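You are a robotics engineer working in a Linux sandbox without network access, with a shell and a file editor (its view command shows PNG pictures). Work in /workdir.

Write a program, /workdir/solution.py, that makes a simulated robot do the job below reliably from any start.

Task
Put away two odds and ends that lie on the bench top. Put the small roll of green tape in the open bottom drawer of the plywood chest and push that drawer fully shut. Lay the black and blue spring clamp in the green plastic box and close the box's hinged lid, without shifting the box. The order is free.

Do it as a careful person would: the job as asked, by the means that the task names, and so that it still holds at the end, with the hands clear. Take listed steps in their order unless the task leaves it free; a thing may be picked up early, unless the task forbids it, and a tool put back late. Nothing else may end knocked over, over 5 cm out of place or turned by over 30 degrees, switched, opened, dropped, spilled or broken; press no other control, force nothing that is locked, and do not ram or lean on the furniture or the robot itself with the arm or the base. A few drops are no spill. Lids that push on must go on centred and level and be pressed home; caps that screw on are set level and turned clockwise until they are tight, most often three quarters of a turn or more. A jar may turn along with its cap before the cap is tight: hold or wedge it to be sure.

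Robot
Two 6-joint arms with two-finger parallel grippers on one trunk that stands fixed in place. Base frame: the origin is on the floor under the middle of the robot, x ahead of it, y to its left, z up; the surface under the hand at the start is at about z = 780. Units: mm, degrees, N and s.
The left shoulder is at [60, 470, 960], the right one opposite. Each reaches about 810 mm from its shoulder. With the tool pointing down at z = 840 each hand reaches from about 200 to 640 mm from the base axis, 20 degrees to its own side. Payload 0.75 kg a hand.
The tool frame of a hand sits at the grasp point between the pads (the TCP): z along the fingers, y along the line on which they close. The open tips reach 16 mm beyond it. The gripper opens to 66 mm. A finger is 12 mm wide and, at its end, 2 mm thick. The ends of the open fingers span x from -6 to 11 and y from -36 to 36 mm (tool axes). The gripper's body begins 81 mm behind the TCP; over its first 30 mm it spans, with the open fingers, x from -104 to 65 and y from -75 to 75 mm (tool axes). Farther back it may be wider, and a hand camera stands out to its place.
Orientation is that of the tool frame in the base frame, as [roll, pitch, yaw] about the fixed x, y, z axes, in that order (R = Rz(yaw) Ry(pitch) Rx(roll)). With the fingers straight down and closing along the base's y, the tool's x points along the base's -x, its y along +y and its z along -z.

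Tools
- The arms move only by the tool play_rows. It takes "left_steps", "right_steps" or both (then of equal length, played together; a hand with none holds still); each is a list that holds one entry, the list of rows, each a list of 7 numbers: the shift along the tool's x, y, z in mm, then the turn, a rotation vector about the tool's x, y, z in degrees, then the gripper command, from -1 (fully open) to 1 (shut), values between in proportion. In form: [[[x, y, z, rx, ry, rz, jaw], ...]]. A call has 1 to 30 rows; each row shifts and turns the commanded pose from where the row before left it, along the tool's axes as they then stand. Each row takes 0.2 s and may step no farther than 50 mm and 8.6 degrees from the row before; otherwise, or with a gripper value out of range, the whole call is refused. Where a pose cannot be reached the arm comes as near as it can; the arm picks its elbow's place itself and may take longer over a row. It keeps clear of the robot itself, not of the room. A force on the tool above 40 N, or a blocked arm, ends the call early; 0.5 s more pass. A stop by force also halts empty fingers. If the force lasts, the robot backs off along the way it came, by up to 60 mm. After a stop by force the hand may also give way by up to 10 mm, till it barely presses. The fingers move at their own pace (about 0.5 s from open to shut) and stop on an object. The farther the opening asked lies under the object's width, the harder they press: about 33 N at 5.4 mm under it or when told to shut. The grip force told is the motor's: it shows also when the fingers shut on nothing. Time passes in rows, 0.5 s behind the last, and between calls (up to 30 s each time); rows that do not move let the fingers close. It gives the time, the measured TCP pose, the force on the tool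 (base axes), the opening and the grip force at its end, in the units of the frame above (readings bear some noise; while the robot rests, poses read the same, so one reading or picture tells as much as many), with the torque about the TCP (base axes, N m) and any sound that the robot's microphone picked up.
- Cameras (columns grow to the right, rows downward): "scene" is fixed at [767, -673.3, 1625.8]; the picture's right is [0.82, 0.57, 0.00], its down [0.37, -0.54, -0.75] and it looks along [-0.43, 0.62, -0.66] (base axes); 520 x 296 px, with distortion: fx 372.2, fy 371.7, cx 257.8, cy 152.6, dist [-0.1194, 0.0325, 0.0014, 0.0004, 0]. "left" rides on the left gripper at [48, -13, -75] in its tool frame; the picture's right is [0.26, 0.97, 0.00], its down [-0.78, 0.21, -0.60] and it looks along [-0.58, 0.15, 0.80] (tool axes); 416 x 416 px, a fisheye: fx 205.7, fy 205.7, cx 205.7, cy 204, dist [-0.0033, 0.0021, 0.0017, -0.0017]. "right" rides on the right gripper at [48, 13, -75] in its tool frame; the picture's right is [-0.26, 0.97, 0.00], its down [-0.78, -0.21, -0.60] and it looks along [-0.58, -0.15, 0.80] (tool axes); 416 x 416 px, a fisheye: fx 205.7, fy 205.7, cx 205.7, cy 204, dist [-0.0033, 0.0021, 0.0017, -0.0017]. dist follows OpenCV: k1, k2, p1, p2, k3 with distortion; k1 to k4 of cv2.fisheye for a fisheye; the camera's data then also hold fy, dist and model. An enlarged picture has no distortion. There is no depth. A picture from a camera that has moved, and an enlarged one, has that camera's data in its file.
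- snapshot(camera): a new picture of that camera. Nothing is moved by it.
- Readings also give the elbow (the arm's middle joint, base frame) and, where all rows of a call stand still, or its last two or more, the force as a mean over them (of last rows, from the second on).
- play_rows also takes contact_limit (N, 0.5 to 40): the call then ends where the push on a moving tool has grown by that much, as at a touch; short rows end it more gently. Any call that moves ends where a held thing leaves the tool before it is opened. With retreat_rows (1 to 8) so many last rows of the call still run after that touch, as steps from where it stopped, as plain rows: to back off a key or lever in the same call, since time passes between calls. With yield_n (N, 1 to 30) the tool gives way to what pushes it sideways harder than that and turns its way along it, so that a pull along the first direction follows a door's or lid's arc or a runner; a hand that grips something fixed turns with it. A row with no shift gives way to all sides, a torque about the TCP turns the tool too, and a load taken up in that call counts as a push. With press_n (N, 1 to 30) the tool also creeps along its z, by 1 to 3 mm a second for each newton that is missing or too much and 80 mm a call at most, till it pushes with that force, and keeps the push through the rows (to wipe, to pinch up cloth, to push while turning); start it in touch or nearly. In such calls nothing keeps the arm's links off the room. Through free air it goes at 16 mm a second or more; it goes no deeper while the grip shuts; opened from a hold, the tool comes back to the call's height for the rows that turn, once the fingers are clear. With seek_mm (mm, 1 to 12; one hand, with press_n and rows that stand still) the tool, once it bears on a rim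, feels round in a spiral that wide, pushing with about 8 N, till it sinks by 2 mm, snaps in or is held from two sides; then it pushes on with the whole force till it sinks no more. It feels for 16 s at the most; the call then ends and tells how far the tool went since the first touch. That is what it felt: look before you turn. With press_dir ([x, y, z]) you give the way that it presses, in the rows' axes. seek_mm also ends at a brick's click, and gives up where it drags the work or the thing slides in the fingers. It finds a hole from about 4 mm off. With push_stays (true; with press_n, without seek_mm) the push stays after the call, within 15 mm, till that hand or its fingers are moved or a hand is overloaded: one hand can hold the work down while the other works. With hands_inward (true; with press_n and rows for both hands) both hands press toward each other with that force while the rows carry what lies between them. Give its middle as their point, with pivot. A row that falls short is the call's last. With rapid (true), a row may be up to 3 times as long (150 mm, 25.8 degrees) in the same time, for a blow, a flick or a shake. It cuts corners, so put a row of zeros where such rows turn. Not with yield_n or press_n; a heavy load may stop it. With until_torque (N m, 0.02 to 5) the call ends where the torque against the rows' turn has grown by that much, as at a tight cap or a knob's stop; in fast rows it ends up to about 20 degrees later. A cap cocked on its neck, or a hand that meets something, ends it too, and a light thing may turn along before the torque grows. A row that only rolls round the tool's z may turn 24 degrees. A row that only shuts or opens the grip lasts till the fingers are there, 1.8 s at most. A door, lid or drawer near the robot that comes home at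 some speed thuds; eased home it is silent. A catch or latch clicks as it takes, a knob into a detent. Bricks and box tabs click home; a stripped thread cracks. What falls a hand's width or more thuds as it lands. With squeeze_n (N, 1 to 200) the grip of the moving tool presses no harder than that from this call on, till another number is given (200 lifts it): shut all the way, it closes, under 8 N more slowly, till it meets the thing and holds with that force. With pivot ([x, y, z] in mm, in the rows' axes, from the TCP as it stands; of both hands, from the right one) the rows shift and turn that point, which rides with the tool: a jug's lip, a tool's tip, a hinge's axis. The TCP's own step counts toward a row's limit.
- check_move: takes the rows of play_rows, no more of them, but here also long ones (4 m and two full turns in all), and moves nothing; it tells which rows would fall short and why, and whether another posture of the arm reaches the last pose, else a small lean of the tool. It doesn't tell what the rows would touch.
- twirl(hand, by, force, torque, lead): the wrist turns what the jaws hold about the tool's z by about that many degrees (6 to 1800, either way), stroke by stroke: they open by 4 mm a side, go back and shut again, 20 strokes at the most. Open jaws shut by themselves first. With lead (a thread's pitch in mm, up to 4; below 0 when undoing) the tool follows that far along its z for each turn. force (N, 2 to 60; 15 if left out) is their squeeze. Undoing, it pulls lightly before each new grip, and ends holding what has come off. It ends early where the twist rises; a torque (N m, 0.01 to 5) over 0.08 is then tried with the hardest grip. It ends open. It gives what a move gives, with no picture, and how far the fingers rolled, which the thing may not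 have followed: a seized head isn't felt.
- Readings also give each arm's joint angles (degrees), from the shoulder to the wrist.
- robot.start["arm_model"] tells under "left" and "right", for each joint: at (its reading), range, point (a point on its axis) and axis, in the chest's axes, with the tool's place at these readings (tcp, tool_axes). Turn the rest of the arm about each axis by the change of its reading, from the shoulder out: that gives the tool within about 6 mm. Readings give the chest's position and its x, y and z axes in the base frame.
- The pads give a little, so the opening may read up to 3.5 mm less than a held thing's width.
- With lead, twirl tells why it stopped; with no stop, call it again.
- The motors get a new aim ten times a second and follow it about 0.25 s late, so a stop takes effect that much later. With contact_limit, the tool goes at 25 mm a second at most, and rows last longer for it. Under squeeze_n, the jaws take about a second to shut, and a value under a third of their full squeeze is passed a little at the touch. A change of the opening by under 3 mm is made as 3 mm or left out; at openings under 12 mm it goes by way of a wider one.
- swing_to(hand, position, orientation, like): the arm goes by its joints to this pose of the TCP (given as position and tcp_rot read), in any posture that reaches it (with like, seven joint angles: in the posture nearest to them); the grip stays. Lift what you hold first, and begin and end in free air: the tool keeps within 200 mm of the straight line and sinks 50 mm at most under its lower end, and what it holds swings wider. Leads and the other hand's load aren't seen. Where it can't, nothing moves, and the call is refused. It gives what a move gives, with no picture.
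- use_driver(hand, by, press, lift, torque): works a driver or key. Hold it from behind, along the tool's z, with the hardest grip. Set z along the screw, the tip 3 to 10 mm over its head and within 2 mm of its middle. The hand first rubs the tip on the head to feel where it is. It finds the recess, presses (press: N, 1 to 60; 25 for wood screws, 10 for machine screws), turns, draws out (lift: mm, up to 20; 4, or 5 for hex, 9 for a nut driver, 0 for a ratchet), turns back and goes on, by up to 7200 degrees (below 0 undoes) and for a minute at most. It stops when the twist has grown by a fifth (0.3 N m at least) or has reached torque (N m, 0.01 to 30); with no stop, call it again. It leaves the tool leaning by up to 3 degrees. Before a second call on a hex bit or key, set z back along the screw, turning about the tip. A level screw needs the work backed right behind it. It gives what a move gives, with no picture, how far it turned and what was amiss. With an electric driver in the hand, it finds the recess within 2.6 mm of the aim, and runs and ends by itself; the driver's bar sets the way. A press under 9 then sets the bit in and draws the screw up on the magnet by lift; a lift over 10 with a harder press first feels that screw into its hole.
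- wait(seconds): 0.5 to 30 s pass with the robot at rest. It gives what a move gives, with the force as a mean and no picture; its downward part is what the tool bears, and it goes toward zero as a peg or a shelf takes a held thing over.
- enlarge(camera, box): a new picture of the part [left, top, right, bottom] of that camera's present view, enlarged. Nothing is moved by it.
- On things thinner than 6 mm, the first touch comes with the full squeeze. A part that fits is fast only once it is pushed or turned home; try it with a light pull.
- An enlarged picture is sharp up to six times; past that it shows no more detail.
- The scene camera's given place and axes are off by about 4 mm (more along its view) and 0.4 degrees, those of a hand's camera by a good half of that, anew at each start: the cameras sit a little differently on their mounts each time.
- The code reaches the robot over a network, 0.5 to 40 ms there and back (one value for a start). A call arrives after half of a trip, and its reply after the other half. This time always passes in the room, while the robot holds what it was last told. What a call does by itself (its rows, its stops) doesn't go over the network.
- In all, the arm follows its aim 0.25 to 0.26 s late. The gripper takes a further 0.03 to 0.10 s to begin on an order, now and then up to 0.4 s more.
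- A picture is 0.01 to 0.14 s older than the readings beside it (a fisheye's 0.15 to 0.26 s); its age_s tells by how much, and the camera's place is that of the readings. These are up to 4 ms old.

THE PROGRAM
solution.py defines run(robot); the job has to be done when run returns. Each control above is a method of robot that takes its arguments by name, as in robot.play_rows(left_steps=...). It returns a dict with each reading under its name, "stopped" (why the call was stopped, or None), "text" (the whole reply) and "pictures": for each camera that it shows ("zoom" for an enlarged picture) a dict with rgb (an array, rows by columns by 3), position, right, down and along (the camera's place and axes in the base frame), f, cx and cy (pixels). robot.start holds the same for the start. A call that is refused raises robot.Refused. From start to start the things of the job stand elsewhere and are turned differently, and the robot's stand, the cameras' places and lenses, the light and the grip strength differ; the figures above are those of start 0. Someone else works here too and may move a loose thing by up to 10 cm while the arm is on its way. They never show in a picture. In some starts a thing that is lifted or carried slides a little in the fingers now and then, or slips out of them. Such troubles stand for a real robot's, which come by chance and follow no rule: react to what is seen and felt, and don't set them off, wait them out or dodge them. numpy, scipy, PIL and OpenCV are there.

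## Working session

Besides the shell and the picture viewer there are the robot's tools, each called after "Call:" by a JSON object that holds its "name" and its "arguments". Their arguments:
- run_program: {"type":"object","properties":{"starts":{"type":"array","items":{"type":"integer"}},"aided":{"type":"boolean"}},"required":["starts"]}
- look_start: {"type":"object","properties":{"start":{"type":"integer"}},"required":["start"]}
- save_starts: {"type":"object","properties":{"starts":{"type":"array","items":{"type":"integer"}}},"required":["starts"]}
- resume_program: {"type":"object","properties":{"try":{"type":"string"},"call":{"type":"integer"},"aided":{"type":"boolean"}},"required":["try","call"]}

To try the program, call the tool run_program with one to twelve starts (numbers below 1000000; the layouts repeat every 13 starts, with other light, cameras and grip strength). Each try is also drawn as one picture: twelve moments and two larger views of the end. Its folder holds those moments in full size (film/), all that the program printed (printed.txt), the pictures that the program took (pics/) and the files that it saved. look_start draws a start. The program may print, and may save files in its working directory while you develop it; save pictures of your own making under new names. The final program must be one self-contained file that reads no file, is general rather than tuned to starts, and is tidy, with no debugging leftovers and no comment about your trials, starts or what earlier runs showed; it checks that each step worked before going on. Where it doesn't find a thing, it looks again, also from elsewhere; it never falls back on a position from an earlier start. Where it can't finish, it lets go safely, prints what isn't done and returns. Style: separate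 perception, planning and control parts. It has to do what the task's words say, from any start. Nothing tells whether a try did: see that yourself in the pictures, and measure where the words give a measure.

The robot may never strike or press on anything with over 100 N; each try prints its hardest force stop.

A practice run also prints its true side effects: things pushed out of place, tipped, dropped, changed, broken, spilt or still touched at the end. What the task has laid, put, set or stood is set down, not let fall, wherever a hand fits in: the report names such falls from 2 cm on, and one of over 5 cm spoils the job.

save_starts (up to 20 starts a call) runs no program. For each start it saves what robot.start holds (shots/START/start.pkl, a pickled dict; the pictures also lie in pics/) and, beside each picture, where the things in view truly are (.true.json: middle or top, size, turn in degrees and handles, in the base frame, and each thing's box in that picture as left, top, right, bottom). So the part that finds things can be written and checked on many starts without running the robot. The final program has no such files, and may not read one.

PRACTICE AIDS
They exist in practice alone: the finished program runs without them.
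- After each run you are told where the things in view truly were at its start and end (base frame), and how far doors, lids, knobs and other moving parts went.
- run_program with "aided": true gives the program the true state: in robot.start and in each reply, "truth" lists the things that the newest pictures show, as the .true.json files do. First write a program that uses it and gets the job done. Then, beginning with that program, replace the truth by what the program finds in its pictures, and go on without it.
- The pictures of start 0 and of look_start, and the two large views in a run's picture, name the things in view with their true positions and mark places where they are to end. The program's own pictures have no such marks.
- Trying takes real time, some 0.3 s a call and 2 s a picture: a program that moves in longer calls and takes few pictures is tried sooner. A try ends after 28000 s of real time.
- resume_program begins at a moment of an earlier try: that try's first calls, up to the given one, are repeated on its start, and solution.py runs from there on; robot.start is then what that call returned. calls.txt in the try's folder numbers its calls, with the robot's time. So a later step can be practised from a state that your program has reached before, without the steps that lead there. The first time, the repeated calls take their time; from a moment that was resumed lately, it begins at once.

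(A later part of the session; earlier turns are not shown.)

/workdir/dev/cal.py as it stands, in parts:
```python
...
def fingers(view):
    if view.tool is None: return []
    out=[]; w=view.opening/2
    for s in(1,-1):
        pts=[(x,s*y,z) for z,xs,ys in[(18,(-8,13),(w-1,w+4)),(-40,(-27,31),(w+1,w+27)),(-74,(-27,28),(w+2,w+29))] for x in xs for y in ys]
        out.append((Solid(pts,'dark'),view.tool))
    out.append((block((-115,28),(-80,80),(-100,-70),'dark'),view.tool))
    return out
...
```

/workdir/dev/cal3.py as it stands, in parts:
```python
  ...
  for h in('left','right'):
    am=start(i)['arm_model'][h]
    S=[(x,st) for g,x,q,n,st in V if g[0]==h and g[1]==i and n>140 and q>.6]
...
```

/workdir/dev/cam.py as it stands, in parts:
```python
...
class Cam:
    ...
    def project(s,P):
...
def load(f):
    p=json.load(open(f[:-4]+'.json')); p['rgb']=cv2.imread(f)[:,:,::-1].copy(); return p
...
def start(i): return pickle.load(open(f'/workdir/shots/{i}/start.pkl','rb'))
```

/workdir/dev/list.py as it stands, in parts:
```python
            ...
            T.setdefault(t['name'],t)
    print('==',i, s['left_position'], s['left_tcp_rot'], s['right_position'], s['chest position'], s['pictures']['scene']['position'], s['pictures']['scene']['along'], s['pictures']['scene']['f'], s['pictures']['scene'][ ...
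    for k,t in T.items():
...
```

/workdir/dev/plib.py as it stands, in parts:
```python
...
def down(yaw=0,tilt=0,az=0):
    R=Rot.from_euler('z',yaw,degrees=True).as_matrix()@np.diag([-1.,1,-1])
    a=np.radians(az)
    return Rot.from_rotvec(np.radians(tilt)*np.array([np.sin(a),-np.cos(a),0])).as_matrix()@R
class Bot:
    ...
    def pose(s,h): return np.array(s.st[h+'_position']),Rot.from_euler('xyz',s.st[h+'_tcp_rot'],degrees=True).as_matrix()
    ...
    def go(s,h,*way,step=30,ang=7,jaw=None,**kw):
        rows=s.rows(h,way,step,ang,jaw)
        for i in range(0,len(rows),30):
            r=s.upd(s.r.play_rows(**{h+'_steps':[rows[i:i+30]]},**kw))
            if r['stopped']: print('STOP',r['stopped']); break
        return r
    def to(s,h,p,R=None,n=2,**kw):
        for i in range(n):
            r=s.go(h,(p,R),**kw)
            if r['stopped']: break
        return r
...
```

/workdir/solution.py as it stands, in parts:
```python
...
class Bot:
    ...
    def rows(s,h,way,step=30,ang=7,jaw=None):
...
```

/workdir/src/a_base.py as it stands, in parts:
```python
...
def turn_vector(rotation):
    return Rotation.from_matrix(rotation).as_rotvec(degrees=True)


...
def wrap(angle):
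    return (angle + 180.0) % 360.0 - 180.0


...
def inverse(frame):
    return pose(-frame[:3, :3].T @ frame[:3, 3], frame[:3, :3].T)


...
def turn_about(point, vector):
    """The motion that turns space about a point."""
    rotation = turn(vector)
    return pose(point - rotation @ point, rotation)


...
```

```bash
cd /workdir/dev; cat ../runs/005_start4/log.txt; cat > v3.py <<'E'
from cam import *
from scipy.spatial.transform import Rotation as Rot
L=pickle.load(open('../runs/005_start4/log.pkl','rb'))
ims=[]
for e in L[:2]:
    c=Cam(e['pic']); im=cv2.resize(((c.rgb[:,:,::-1]/255.)**.6*255).astype(np.uint8),None,fx=1.5,fy=1.5,interpolation=cv2.INTER_CUBIC)
    p=np.array(e['st']['left_position']); R=Rot.from_euler('xyz',e['st']['left_tcp_rot'],degrees=True).as_matrix(); W=p-200*R[:,2]
    for P in(W,e['st']['left_elbow'],p): cv2.circle(im,tuple((c.project(np.array(P))*1.5).astype(int).tolist()),3,(0,0,255),-1)
    ims.append(im); print(e['st']['left_joint angles'])
top=np.hstack(ims)
z=[cv2.resize(e['pic']['rgb'][:,:,::-1],(390,222),interpolation=cv2.INTER_AREA) for e in L if e['tag'] in('behind','th90','th80','th70','th60','th30','dz0','up')]
cv2.imwrite('t.png',np.vstack([top,np.hstack(z[:4]),np.hstack(z[4:])]))
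E
python3 v3.py
```

```text
behind [303.7, -228.0, 936.6] [0.1, 1.1, 6.7] 105.0 [373.0, -91.0, 801.0] 153.0 []
th100 [319.4, -200.8, 941.5] [-9.7, -12.6, -4.2] 91.7 [373.0, -91.0, 802.0] 153.0 []
th90 [327.7, -176.7, 955.0] [-11.4, -12.8, -4.7] 82.9 [373.0, -91.0, 802.0] 153.0 []
th80 [337.4, -161.7, 958.9] [-11.1, -14.1, -5.1] 76.1 [373.0, -91.0, 802.0] 153.0 []
th70 [345.6, -142.6, 958.4] [-11.8, -15.0, -5.2] 64.4 [373.0, -91.0, 802.0] 153.0 []
th60 [357.1, -123.7, 952.3] [-11.8, -14.6, -4.1] 2.6 [373.0, -91.0, 802.0] 153.0 []
th45 [370.1, -100.0, 940.5] [-13.8, -17.7, -5.1] 2.6 [373.0, -91.0, 802.0] 153.0 []
th30 [379.6, -76.3, 922.3] [-14.6, -19.3, -4.2] 2.6 [373.0, -91.0, 802.0] 153.0 []
th15 [387.4, -61.7, 895.7] [-15.0, -18.7, -1.6] 2.6 [373.0, -91.0, 802.0] 153.0 []
th5 [392.8, -53.7, 878.0] [-13.3, -19.2, 0.2] 2.5 [373.0, -91.0, 802.0] 153.0 []
dz0 [394.0, -51.4, 877.1] [-14.1, -18.4, 3.2] 2.2 [373.0, -90.0, 802.0] 153.0 []
dz-4 [396.3, -48.1, 875.1] [-2.1, -2.8, 10.1] 1.2 [375.0, -88.0, 802.0] 153.0 []
dz-8 [395.3, -48.5, 872.5] [-7.7, -12.4, 10.7] -0.0 [374.0, -89.0, 802.0] 153.0 ['heard: click']
dz-12 [395.5, -48.4, 872.4] [12.7, 14.1, 27.1] -0.0 [374.0, -89.0, 802.0] 153.0 []
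dz-16 [395.4, -48.0, 872.9] [1.9, 2.9, 0.4] -0.0 [374.0, -89.0, 802.0] 153.0 []
dz-20 [395.9, -47.4, 872.5] [-7.5, -8.5, 13.6] -0.0 [374.0, -89.0, 802.0] 153.0 []
dz-24 [397.0, -46.2, 872.6] [8.2, 13.2, 37.9] -0.0 [374.0, -88.0, 803.0] 153.0 []
up [387.7, -58.3, 898.5] [-14.9, -18.0, -5.1] -0.0 [370.0, -94.0, 802.0] 153.0 []
480 [479.3, 232.7, 932.7] [-11.1, 4.5, 2.8] 256.9 [] [33.9, 9.8, 0.0, 130.3, -155.8, 27.1, 162.7]
520 [518.9, 234.1, 930.8] [-11.1, 4.6, 2.0] 217.2 [] [29.9, 14.4, 0.0, 122.8, -162.0, 22.9, 166.8]
560 [559.0, 234.2, 929.2] [-12.2, 3.8, 2.7] 177.2 [] [26.8, 19.5, 0.0, 114.7, -167.4, 19.3, 170.3]
620 [621.8, 235.7, 928.0] [-14.9, 5.6, 2.7] 114.7 [] [22.9, 27.6, 0.0, 100.5, -175.8, 12.9, 174.6]
680 [679.9, 233.7, 929.8] [-17.0, 4.8, 2.3] 56.8 [] [21.0, 36.0, 0.0, 84.5, -173.9, 5.2, 173.2]
720 [680.3, 233.7, 929.8] [-16.5, 3.1, 1.6] 56.5 [] [21.0, 36.0, 0.0, 84.4, -173.9, 5.1, 173.2]
735 [697.8, 232.6, 930.9] [-19.0, 0.4, 1.7] 38.9 [] [20.5, 38.9, 0.0, 79.0, -175.6, 2.7, 172.0]
742 [706.6, 232.3, 930.8] [-19.8, 1.2, 2.1] 30.4 [] [20.2, 40.4, 0.0, 76.2, -175.6, 1.3, 172.0]
749 [714.4, 232.4, 930.4] [-19.3, 5.3, 1.7] 22.7 [] [20.0, 41.8, 0.0, 73.6, -176.8, 0.3, 174.8]
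756 [736.7, 227.7, 929.8] [1.0, -0.8, 2.7] -0.0 ['heard: thud'] [18.8, 46.5, 0.0, 64.2, -150.6, -6.3, 151.0]
763 [737.4, 227.8, 929.1] [-4.0, 2.8, 6.1] -0.0 [] [18.6, 46.9, 0.0, 63.0, -150.2, -8.0, 149.4]
[-0.2, 13.3, 0.0, 109.2, 0.5, 57.8, -0.4]
[0.0, 10.0, 0.0, 117.9, -0.8, 17.4, 0.7]
```

View /workdir/dev/t.png

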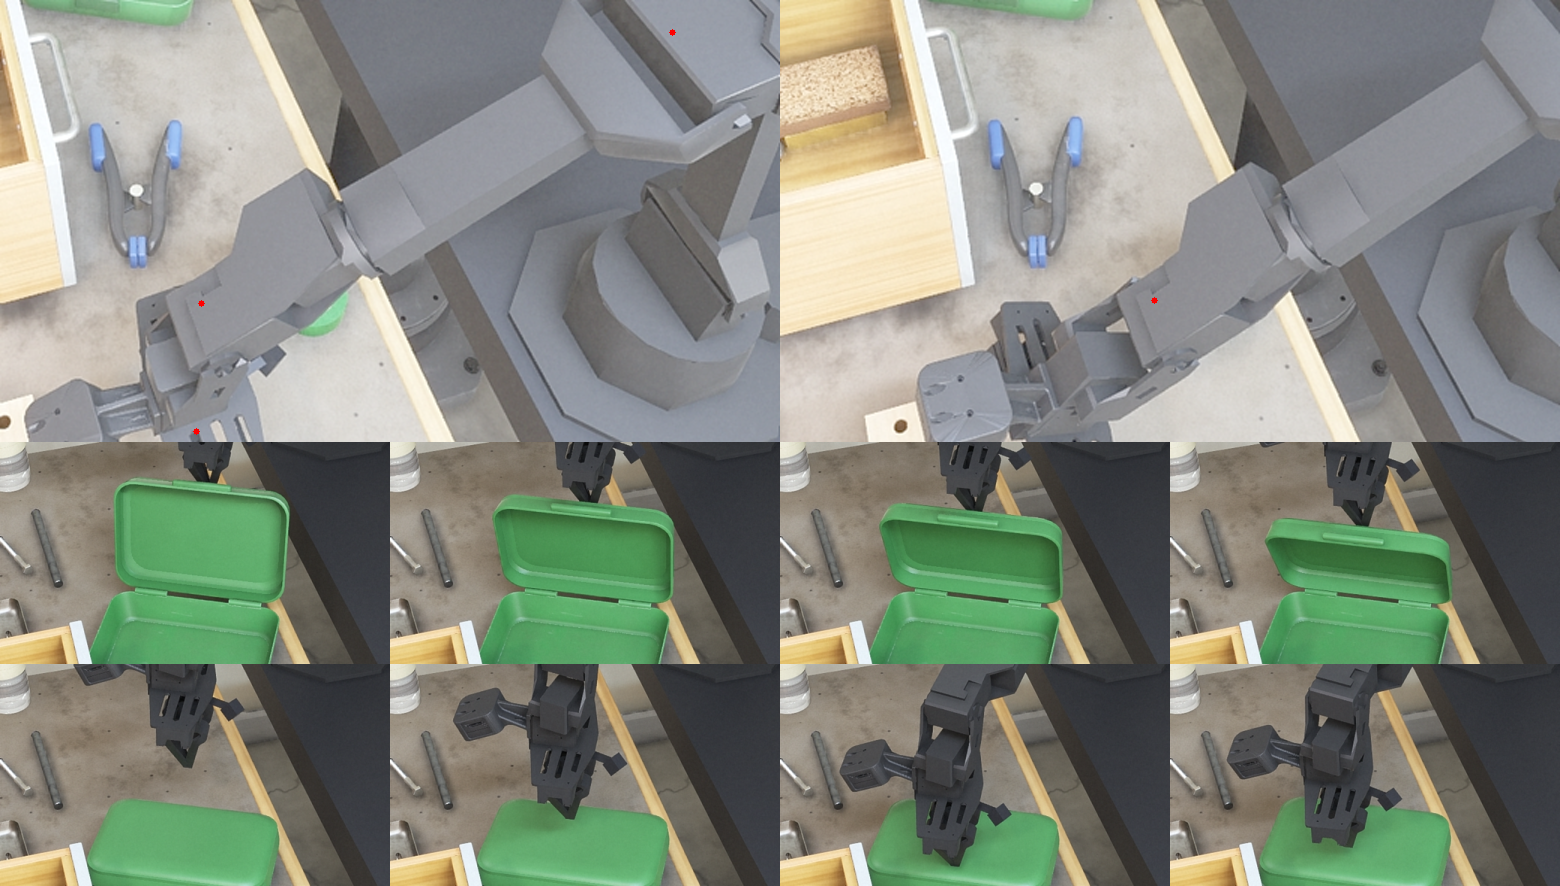

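```bash
cd /workdir/dev
cat > p5.py <<'E'
def run(robot):
    b=Bot(robot); out=open('log.txt','w')
    def say(*a): print(*a,file=out,flush=True)
    for h,sg in(('left',1),('right',-1)):
        S=np.array([60,470*sg,960.]); az=-75*sg; u=np.array([np.cos(np.radians(az)),np.sin(np.radians(az)),0])
        b.to('right' if h=='left' else 'left',[280,-480*sg,1130],down(),n=1)
        az=-5*sg if h=='left' else 35
        u=np.array([np.cos(np.radians(az)),np.sin(np.radians(az)),0])
        R=down(az,10,az); zw=1080 if h=='left' else 1230
        if h=='right': b.to(h,S+400*u+[0,0,zw-960]+200*R[:,2],R,n=1)
        for step in(8,25):
          for d in (540,570,582,590,596,601,596,582,540):
            P=S+np.sqrt(d*d-(zw-960)**2)*u+[0,0,zw-960]+200*R[:,2]
            if h=='right': P=S+np.sqrt(d*d-(zw-960)**2)*np.array([np.cos(1.2),np.sin(1.2),0])+[0,0,zw-960]; R=down(69,10,69); P=P+200*R[:,2]
            r=b.go(h,(P,R),step=step if d!=540 else 25); p,Q=b.pose(h)
            say(h,step,d,round(np.linalg.norm(p-200*Q[:,2]-S),1),p-P,b.st[h+'_force'],b.st[h+'_joint angles'][1:4],r['stopped'])
E
cat plib.py p5.py > ../solution.py
```

```text
(no output)
```

Call:
{"name": "run_program", "arguments": {"starts": [4]}}

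```text
start 4: the program ran to its end; ended at 46 s after 39 calls; force stops 1, the hardest at 40 N; side effects: none; picture: runs/006_start4/film.png
truly, at the start (base frame, mm): spare insulating tape middle [299.0, 347.0, 789.0], turned -110.0 degrees; odds and ends drawer middle [659.0, 150.0, 874.0], slid to 260.0 (shut 0.0, open 285.0); spring clamp middle [398.0, 206.0, 792.0], turned 76.0 degrees; green box top [373.0, -91.0, 784.0], turned 153.0 degrees; plastic box lid middle [323.0, -191.0, 890.0], turned to 105.0 degrees (shut 0.0, open 105.0); plastic box middle [373.0, -91.0, 801.0], turned 153.0 degrees
truly, at the end (base frame, mm): spare insulating tape middle [299.0, 347.0, 789.0], turned -110.0 degrees; odds and ends drawer middle [659.0, 150.0, 874.0], slid to 260.0 (shut 0.0, open 285.0); spring clamp middle [398.0, 206.0, 792.0], turned 76.0 degrees; green box top [373.0, -91.0, 784.0], turned 153.0 degrees; plastic box lid middle [323.0, -191.0, 890.0], turned to 105.0 degrees (shut 0.0, open 105.0); plastic box middle [373.0, -91.0, 801.0], turned 153.0 degrees; spare sanding block middle [590.0, 71.0, 843.0], turned 2.0 degrees; carton of split pins middle [590.0, 71.0, 817.0], turned -87.0 degrees; used 6.5 mm twist drill bit middle [572.0, -150.0, 787.0], turned -88.0 degrees; 4 mm twist drill bit middle [586.0, -140.0, 786.0], turned -87.0 degrees
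truly, parts that move: odds and ends drawer slides from 0 (shut) to 285 (open) mm: 260 at the start, 260 to 260 on the way, 260 at the end; plastic box lid turns from 0 (shut) to 105 (open) degrees: 105 at the start, 105 to 105 on the way, 105 at the end; caliper slider slides from 0 (shut) to 140 (open) mm: 0 at the start, 0 to 0 on the way, 0 at the end; left eye shield turns from 0 (shut) to 95 (open) degrees: -0 at the start, -0 to -0 on the way, -0 at the end
STOP stopped in row 1 (right hand): the force on the tool passed its limit at 40 N (the readings are from after the stop); the commanded pose is now the measured one
```

```bash
cd /workdir/dev; cut -c1-100 ../runs/006_start4/log.txt
```

```text
left 8 540 537.9 [-4.9 -3.1 -0.1] [-18.4, 1.7, -0.3] [38.8, 0.0, 66.0] None
left 8 570 572.3 [ 4.3  0.2 -2.4] [-26.1, 1.7, -1.9] [47.9, 0.0, 49.7] None
left 8 582 583.2 [1.3 2.3 0.8] [-28.1, 2.8, -2.2] [51.3, 0.0, 42.7] None
left 8 590 590.3 [0.2 0.3 0.7] [-29.5, 3.6, -2.7] [54.2, 0.0, 37.1] None
left 8 596 594.8 [-1.1  0.2 -0.7] [-31.2, 3.9, -2.4] [56.4, 0.0, 33.1] None
left 8 601 601.0 [-0.5  0.2  0.4] [-29.3, 2.5, -2.8] [60.0, 0.0, 25.8] None
left 8 596 595.5 [ -3.3  -2.3 -24.3] [35.2, -3.5, -1.3] [59.1, 0.0, 32.2] None
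left 8 582 583.3 [ 0.5 -0.9  2. ] [32.0, -2.2, -0.1] [51.3, 0.0, 42.4] None
left 8 540 542.3 [ 2.3 -0.5  1.6] [23.0, -3.0, -0.4] [39.6, 0.0, 64.2] None
left 25 540 537.9 [-1.8  0.  -0. ] [24.5, -2.6, -1.6] [38.9, 0.0, 65.9] None
left 25 570 565.5 [-2.   0.2 19.7] [-24.0, 2.0, -2.6] [43.8, 0.0, 53.2] None
left 25 582 582.2 [ 0.2 -0.5  0.1] [-27.0, 1.4, -3.0] [51.1, 0.0, 43.1] None
left 25 590 590.8 [ 0.8 -0.   0.2] [-29.3, 3.0, -2.9] [54.6, 0.0, 36.5] None
left 25 596 597.8 [ 1.6  0.1 -0.6] [-30.0, 2.2, -2.4] [58.1, 0.0, 29.7] None
left 25 601 601.6 [0.1 0.6 0.6] [-28.4, 1.4, -1.7] [60.5, 0.0, 24.9] None
left 25 596 596.2 [ -2.7   0.8 -24.5] [34.5, -3.2, -0.6] [59.2, 0.0, 32.0] None
left 25 582 582.8 [0.4 0.9 2.4] [32.8, -2.8, 1.1] [51.0, 0.0, 42.9] None
left 25 540 540.6 [ 1.  -0.1  1.5] [23.3, -0.8, 0.1] [39.2, 0.0, 65.0] None
right 8 540 539.4 [ 3.2  1.  -5.5] [-7.7, -21.7, -9.7] [22.6, 0.0, 65.4] None
right 8 570 568.3 [-1.4 -0.3  0.7] [-9.3, -25.9, -11.7] [30.3, 0.0, 51.8] None
right 8 582 581.9 [-1.5  0.1 -0.8] [-12.1, -29.2, -12.9] [35.2, 0.0, 43.6] None
right 8 590 591.3 [0.1 0.6 0.3] [-12.6, -31.2, -13.8] [39.1, 0.0, 36.3] None
right 8 596 595.0 [ 0.1 -0.   0.1] [-13.1, -31.4, -14.4] [41.2, 0.0, 32.7] None
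right 8 601 602.9 [ 0.4  0.2 -1. ] [-10.5, -26.3, -11.0] [46.5, 0.0, 22.8] None
right 8 596 597.0 [  2.3   3.  -18.8] [14.6, 35.8, 10.5] [44.1, 0.0, 30.8] None
right 8 582 596.4 [  7.3  16.7 -16.3] [-10.7, -28.0, -12.6] [43.5, 0.0, 31.5] stopped in row 1 (righ
right 8 540 541.0 [  2.    2.9 -12.1] [9.4, 23.3, 7.6] [23.8, 0.0, 64.8] None
right 25 540 539.0 [ 0.1 -0.6 -0.4] [9.1, 23.5, 5.9] [21.9, 0.0, 65.6] None
right 25 570 565.1 [-2.6 -6.7 13.8] [-9.1, -23.9, -12.5] [27.9, 0.0, 53.5] None
right 25 582 583.1 [0.4 1.2 0.6] [-10.8, -27.8, -13.5] [35.6, 0.0, 42.6] None
right 25 590 591.9 [0.4 1.7 0.8] [-12.3, -31.3, -12.3] [39.3, 0.0, 36.0] None
right 25 596 596.2 [-0.3 -0.4  1.4] [-12.4, -32.6, -14.5] [41.6, 0.0, 31.6] None
right 25 601 601.8 [-0.1  0.4  0.3] [-11.6, -29.9, -12.2] [45.5, 0.0, 24.6] None
right 25 596 597.5 [  1.5   3.9 -21.1] [13.5, 35.7, 10.3] [44.7, 0.0, 30.1] None
right 25 582 582.2 [-0.3 -0.3  2.6] [12.4, 31.4, 11.8] [34.9, 0.0, 43.5] None
right 25 540 537.8 [-0.7 -1.6  1.9] [9.3, 24.4, 7.7] [21.4, 0.0, 66.0] None
```

```bash
cd /workdir
cat > src/e_kin.py <<'E'
# --------------------------------------------------------------------------
# Planning: the arms' kinematics
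# --------------------------------------------------------------------------

LINK_TO_TOOL = np.array([[0.0, 0.0, 1.0], [0.0, 1.0, 0.0], [-1.0, 0.0, 0.0]])
ELBOW_OFFSET = np.degrees(np.arctan2(60.0, 300.0))


def about(axis, angles):
    """Rotation matrices about a coordinate axis, for an array of angles."""
    c, s = np.cos(np.radians(angles)), np.sin(np.radians(angles))
    i, j = (axis + 1) % 3, (axis + 2) % 3
    matrices = np.zeros(np.shape(angles) + (3, 3))
    matrices[..., axis, axis] = 1.0
    matrices[..., i, i] = matrices[..., j, j] = c
    matrices[..., j, i], matrices[..., i, j] = s, -s
    return matrices


def poses(positions, rotations):
    shape = np.broadcast_shapes(np.shape(positions)[:-1], np.shape(rotations)[:-2])
    frames = np.zeros(shape + (4, 4))
    frames[..., :3, :3], frames[..., :3, 3], frames[..., 3, 3] = rotations, positions, 1.0
    return frames


class Kinematics:
    """One arm. Joints: waist, shoulder, elbow, forearm roll, wrist bend, hand roll."""

    def __init__(self, start, name):
        model = start["arm_model"][name]
        points = np.array(model["point"], float)
        self.name = name
        self.side = 1.0 if name == "left" else -1.0
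        self.shoulder = points[1] + [0.0, 0.0, start["chest position"][2]]
        self.upper = np.linalg.norm(points[3] - points[1])
        self.fore = np.linalg.norm(points[5] - points[3])
        self.hand = np.linalg.norm(np.array(model["tcp"]) - points[5])

    def from_readings(self, angles):
        return np.delete(angles, 2) * np.array([-self.side, 1, 1, -self.side, 1, -self.side])

    def links(self, q):
        """Frames of the forearm, the wrist housing, the wrist link (all at the wrist) and the tool."""
        q = np.moveaxis(np.asarray(q, float), -1, 0)
        waist = about(2, q[0])
        forearm = waist @ about(1, q[1] + q[2] - 90.0)
        housing = forearm @ about(0, q[3])
        link = housing @ about(1, q[4])
        tool = link @ about(0, q[5]) @ LINK_TO_TOOL
        wrist = self.shoulder + self.upper * (waist @ about(1, q[1] + ELBOW_OFFSET))[..., 2] + self.fore * forearm[..., 0]
        return poses(wrist, forearm), poses(wrist, housing), poses(wrist, link), poses(wrist + self.hand * tool[..., 2], tool)

    def tool(self, q):
        return self.links(q)[3]

    def stretch(self, tools):
        """Distance from the shoulder to the wrist."""
        return np.linalg.norm(tools[..., :3, 3] - self.hand * tools[..., :3, 2] - self.shoulder, axis=-1)

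    def joints(self, tools, near=None):
        """Joint angles for tool poses; a pose out of reach gets the stretched arm."""
        x, y, z = np.moveaxis(tools[..., :3, 3] - self.hand * tools[..., :3, 2] - self.shoulder, -1, 0)
        reach = np.clip(np.sqrt(x * x + y * y + z * z), 50.0, self.upper + self.fore)
        rise = np.degrees(np.arctan2(z, np.hypot(x, y)))
        at_shoulder, at_wrist = (np.degrees(np.arccos(np.clip((a * a + reach ** 2 - b * b) / (2 * a * reach), -1, 1)))
                                 for a, b in ((self.upper, self.fore), (self.fore, self.upper)))
        waist = np.degrees(np.arctan2(y, x))
        shoulder = 90.0 - rise - at_shoulder - ELBOW_OFFSET
        elbow = at_shoulder + at_wrist + ELBOW_OFFSET
        forearm = about(2, waist) @ about(1, shoulder + elbow - 90.0)
        m = np.swapaxes(forearm, -1, -2) @ tools[..., :3, :3] @ LINK_TO_TOOL.T
        wrist = np.degrees([np.arctan2(m[..., 1, 0], -m[..., 2, 0]), np.arccos(np.clip(m[..., 0, 0], -1, 1)),
                            np.arctan2(m[..., 0, 1], m[..., 0, 2])])
        q = np.stack([waist, shoulder, elbow, *wrist], -1)
        return q if near is None else near + wrap(q - near)


E
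cat > dev/p6.py <<'E'
import pickle
def run(robot):
    rng=np.random.default_rng(1); log=[]
    st=dict(robot.start); K={h:Kinematics(st,h) for h in('left','right')}
    def meas(h): return pose(st[h+'_position'],Rotation.from_euler('xyz',st[h+'_tcp_rot'],degrees=True).as_matrix())
    cmd={h:meas(h) for h in K}; qc={h:K[h].joints(cmd[h]) for h in K}
    def go(h,q,speed):
        n=int(max(2,np.ceil(np.abs(q-qc[h]).max()/speed))); rows=[]
        for s in np.linspace(0,1,n+1)[1:]:
            T=K[h].tool(qc[h]+s*(q-qc[h])); D=inverse(cmd[h])@T; cmd[h]=T; rows.append([*map(float,D[:3,3]),*map(float,turn_vector(D[:3,:3])),-1])
        for i in range(0,n,30):
            r=robot.play_rows(**{h+'_steps':[rows[i:i+30]]}); st.update(r)
            if r['stopped']: cmd[h]=meas(h); q=K[h].joints(cmd[h]); print('stop'); break
        log.append((h,qc[h].copy(),q.copy(),K[h].joints(meas(h)),K[h].from_readings(st[h+'_joint angles']),st[h+'_force'],speed,r['stopped'])); qc[h]=q.copy()
    for h in K: go(h,np.array([K[h].side*0,-20,90,0,105,0]),2)
    h='left'
    for base in ([0,-5,110,0,70,0],[0,25,80,0,70,40],[-3,38,52,10,65,-40],[-20,10,70,-20,90,0]):
        base=np.array(base,float); go(h,base,2)
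        for k in range(14):
            go(h,base+rng.uniform(-1,1,6)*[3,3,5,6,6,6],rng.choice([.5,2]))
        for k in range(4):
            go(h,qc[h]+np.ones(6)*.5*(1 if k<2 else -1),.5)
        st.update(robot.wait(seconds=3)); log.append((h,qc[h].copy(),qc[h].copy(),K[h].joints(meas(h)),K[h].from_readings(st[h+'_joint angles']),st[h+'_force'],0,None))
    pickle.dump(log,open('log.pkl','wb'))
E
cat src/a_base.py src/e_kin.py dev/p6.py > solution.py
```

```text
(no output)
```

Call:
{"name": "run_program", "arguments": {"starts": [5,7]}}

```text
start 5: the program ran to its end; ended at 207 s after 83 calls; force stops 0; side effects: none; picture: runs/007_start5/film.png
truly, at the start (base frame, mm): spare insulating tape middle [379.0, 235.0, 789.0], turned -111.0 degrees; odds and ends drawer top [652.0, 200.0, 806.0], turned -90.0 degrees; odds and ends drawer middle [659.0, 200.0, 874.0], slid to 260.0 (shut 0.0, open 285.0); spring clamp middle [365.0, 84.0, 792.0], turned 78.0 degrees; green box top [313.0, -182.0, 784.0], turned -119.0 degrees; plastic box lid middle [411.0, -236.0, 890.0], turned to 105.0 degrees (shut 0.0, open 105.0); plastic box middle [313.0, -182.0, 801.0], turned -119.0 degrees; spare sanding block middle [590.0, 121.0, 843.0], turned 2.0 degrees
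truly, at the end (base frame, mm): spare insulating tape middle [379.0, 235.0, 789.0], turned -111.0 degrees; odds and ends drawer top [652.0, 200.0, 806.0], turned -90.0 degrees; odds and ends drawer middle [659.0, 200.0, 874.0], slid to 260.0 (shut 0.0, open 285.0); spring clamp middle [365.0, 84.0, 792.0], turned 78.0 degrees; green box top [313.0, -182.0, 784.0], turned -119.0 degrees; plastic box lid middle [411.0, -236.0, 890.0], turned to 105.0 degrees (shut 0.0, open 105.0); lid middle [535.0, -475.0, 990.0], turned -70.0 degrees; spare sanding block middle [590.0, 121.0, 843.0], turned 2.0 degrees; carton of split pins middle [590.0, 121.0, 817.0], turned -87.0 degrees; water bottle middle [535.0, -475.0, 886.0], turned -70.0 degrees; eye bolt middle [655.0, 125.0, 810.0], turned -87.0 degrees; drill stand middle [575.0, 500.0, 800.0], turned -90.0 degrees; centre punch middle [650.0, 70.0, 785.0], turned -22.0 degrees
truly, parts that move: odds and ends drawer slides from 0 (shut) to 285 (open) mm: 260 at the start, 260 to 260 on the way, 260 at the end; plastic box lid turns from 0 (shut) to 105 (open) degrees: 105 at the start, 105 to 105 on the way, 105 at the end; caliper slider slides from 0 (shut) to 140 (open) mm: 0 at the start, 0 to 0 on the way, 0 at the end; drill drawer slides from 0 (shut) to 285 (open) mm: 0 at the start, 0 to 0 on the way, 0 at the end

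start 7: the program ran to its end; ended at 206 s after 83 calls; force stops 0; side effects: none; picture: runs/007_start7/film.png
truly, at the start (base frame, mm): spare insulating tape middle [297.0, 166.0, 789.0], turned 138.0 degrees; odds and ends drawer top [652.0, 150.0, 806.0], turned -90.0 degrees; odds and ends drawer middle [659.0, 150.0, 874.0], slid to 260.0 (shut 0.0, open 285.0); spring clamp middle [373.0, 42.0, 792.0], turned -27.0 degrees; green box top [295.0, -172.0, 784.0], turned -77.0 degrees; plastic box lid middle [404.0, -147.0, 890.0], turned to 105.0 degrees (shut 0.0, open 105.0); plastic box middle [295.0, -172.0, 801.0], turned -77.0 degrees
truly, at the end (base frame, mm): spare insulating tape middle [297.0, 166.0, 789.0], turned 138.0 degrees; odds and ends drawer top [652.0, 150.0, 806.0], turned -90.0 degrees; odds and ends drawer middle [659.0, 150.0, 874.0], slid to 260.0 (shut 0.0, open 285.0); spring clamp middle [373.0, 42.0, 792.0], turned -27.0 degrees; green box top [295.0, -172.0, 784.0], turned -77.0 degrees; plastic box lid middle [404.0, -147.0, 890.0], turned to 105.0 degrees (shut 0.0, open 105.0); lid middle [535.0, -525.0, 990.0], turned -70.0 degrees; spare sanding block middle [590.0, 71.0, 843.0], turned 2.0 degrees; water bottle middle [535.0, -525.0, 886.0], turned -70.0 degrees; carton of split pins middle [590.0, 71.0, 817.0], turned -87.0 degrees; drill stand middle [575.0, 450.0, 800.0], turned -90.0 degrees; eye bolt middle [655.0, 75.0, 810.0], turned -87.0 degrees; cut-off axle rod middle [505.0, -350.0, 786.0], turned -87.0 degrees
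truly, parts that move: odds and ends drawer slides from 0 (shut) to 285 (open) mm: 260 at the start, 260 to 260 on the way, 260 at the end; plastic box lid turns from 0 (shut) to 105 (open) degrees: 105 at the start, 105 to 105 on the way, 105 at the end; drill drawer slides from 0 (shut) to 285 (open) mm: 0 at the start, 0 to 0 on the way, 0 at the end
```

```bash
cd /workdir/dev; cat > lag.py <<'E'
import pickle, numpy as np, cv2
np.set_printoptions(precision=2,suppress=True,linewidth=200)
rows=[]
for s in (5,7):
    L=pickle.load(open(f'../runs/007_start{s}/log.pkl','rb'))[2:]
    print('ik-vs-read',np.abs(np.array([l[3]-l[4] for l in L])).max(0))
    im=np.full((330,260*6,3),255,np.uint8)
    for j in range(6):
        cv2.line(im,(260*j,165),(260*j+255,165),(200,200,200)); cv2.line(im,(260*j+130,0),(260*j+130,330),(200,200,200)); cv2.line(im,(260*j,0),(260*j,330),(0,0,0))
        for y in(-2,-1,1,2): cv2.line(im,(260*j,165-70*y),(260*j+255,165-70*y),(230,230,230))
        for k,l in enumerate(L):
            if k==0: continue
            dq=l[2][j]-L[k-1][3][j]; e=l[2][j]-l[3][j]
            col=[(255,0,0),(0,160,0),(0,0,255),(0,0,0)][k//20]
            cv2.circle(im,(int(260*j+130+np.clip(dq,-8,8)*15),int(165-e*70)),2 if l[6]==2 else 3,col,-1 if l[6]==2 else 1)
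    rows.append(im)
    for b in range(4): print('creep',L[b*20+19][3]-L[b*20+18][3])
cv2.imwrite('t.png',np.vstack(rows))
E
python3 lag.py
```

```text
ik-vs-read [0.09 0.18 0.24 0.15 0.21 0.17]
creep [-0.05 -0.   -0.12 -0.01 -0.28 -0.04]
creep [-0.02 -0.05 -0.18 -0.11 -0.06  0.12]
creep [-0.05 -0.06 -0.09 -0.   -0.13  0.01]
creep [-0.05 -0.08 -0.28 -0.03 -0.19 -0.08]
ik-vs-read [0.08 0.21 0.33 0.16 0.17 0.17]
creep [-0.04  0.05 -0.3  -0.    0.05 -0.04]
creep [-0.04 -0.07 -0.04 -0.03 -0.24  0.09]
creep [-0.01 -0.02 -0.07 -0.09 -0.12  0.06]
creep [ 0.05 -0.04 -0.17 -0.12  0.04  0.03]
```

View /workdir/dev/t.png

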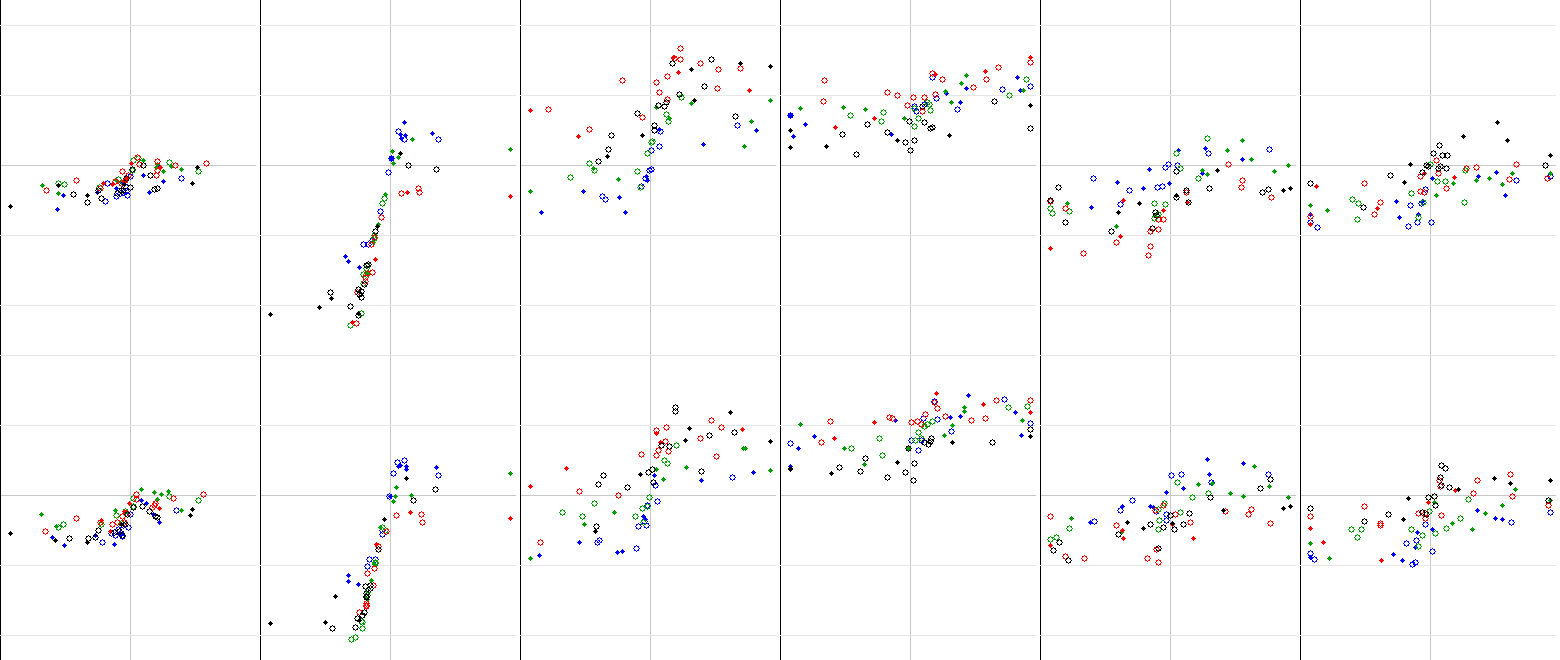

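```bash
cd /workdir/dev; cat > lag2.py <<'E'
from cal import *
exec(open('/workdir/src/e_kin.py').read())
from scipy.optimize import least_squares
np.set_printoptions(precision=2,suppress=True,linewidth=200)
for s in (5,7):
    st=start(s); K=Kinematics(st,'left'); T0=pose(st['left_position'],Rotation.from_euler('xyz',st['left_tcp_rot'],degrees=True).as_matrix())
    L=pickle.load(open(f'../runs/007_start{s}/log.pkl','rb'))[2:]
    qc=np.array([l[2] for l in L]); qm=np.array([l[3] for l in L]); Tc=K.tool(qc)
    fa,_,_,tool=K.links(qm); rad=lambda P: np.hypot(*(P-K.shoulder)[:,:2].T)
    rw=rad(fa[:,:3,3]); rf=np.hypot(fa[:,0,0],fa[:,1,0])*300
    def res(p,mode):
        C=pose(p[:3])@turn_about(T0[:3,3],p[3:6]); c=K.joints(C@Tc,qc)
        c[:,1]+=p[12]*rw/500*mode; c[:,2]+=p[13]*rf/300*mode
        b=np.tile(p[6:12],(len(c),1)); b[:,1]+=p[14]*(rw-500)/500*mode
        pred=np.clip(qm[:-1],(c-b)[1:],(c+b)[1:])
        return np.r_[(pred-qm[1:]).ravel(),p*1e-3]
    for mode in(0,1):
        r=least_squares(res,np.r_[np.zeros(6),.2,1,.5,.3,.3,.3,0,0,0],args=(mode,),loss='soft_l1',f_scale=.3)
        C=pose(r.x[:3])@turn_about(T0[:3,3],r.x[3:6])
        print(s,r.x,'rms',np.sqrt((r.fun[:-15].reshape(-1,6)**2).mean(0)),(C@T0)[:3,3],Rotation.from_matrix((C@T0)[:3,:3]).as_euler('xyz',degrees=True),st['left_position'],st['left_tcp_rot'])
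E
python3 lag2.py
```

```text
5 [ 3.39  1.16  2.03 -0.73  0.58 -0.05  0.12  1.13  0.49  0.23  0.27  0.23  0.    0.    0.  ] rms [0.16 0.29 0.3  0.29 0.21 0.22] [ 307.29  183.76 1173.73] [-179.77   -0.98  179.84] [303.9, 182.6, 1171.7] [179.5, -0.4, 179.9]
5 [-1.67  1.65 10.1  -0.89 -1.14  0.01  0.11  1.22  0.45  0.16  0.26  0.19  1.87  0.56  0.92] rms [0.09 0.13 0.25 0.17 0.22 0.17] [ 302.23  184.25 1181.8 ] [-179.61    0.74  179.91] [303.9, 182.6, 1171.7] [179.5, -0.4, 179.9]
7 [ 3.52  1.58  2.83 -0.78  0.68  0.07  0.16  1.03  0.47  0.23  0.22  0.24  0.    0.    0.  ] rms [0.16 0.3  0.3  0.3  0.23 0.23] [ 260.32  136.58 1173.73] [-179.71   -1.18  179.85] [256.8, 135.0, 1170.9] [179.5, -0.5, 179.8]
7 [-1.73  2.02  9.77 -0.96 -1.09  0.11  0.17  1.1   0.47  0.17  0.22  0.21  1.92  0.54  0.83] rms [0.08 0.13 0.25 0.16 0.21 0.17] [ 255.07  137.02 1180.67] [-179.54    0.59  179.91] [256.8, 135.0, 1170.9] [179.5, -0.5, 179.8]
```

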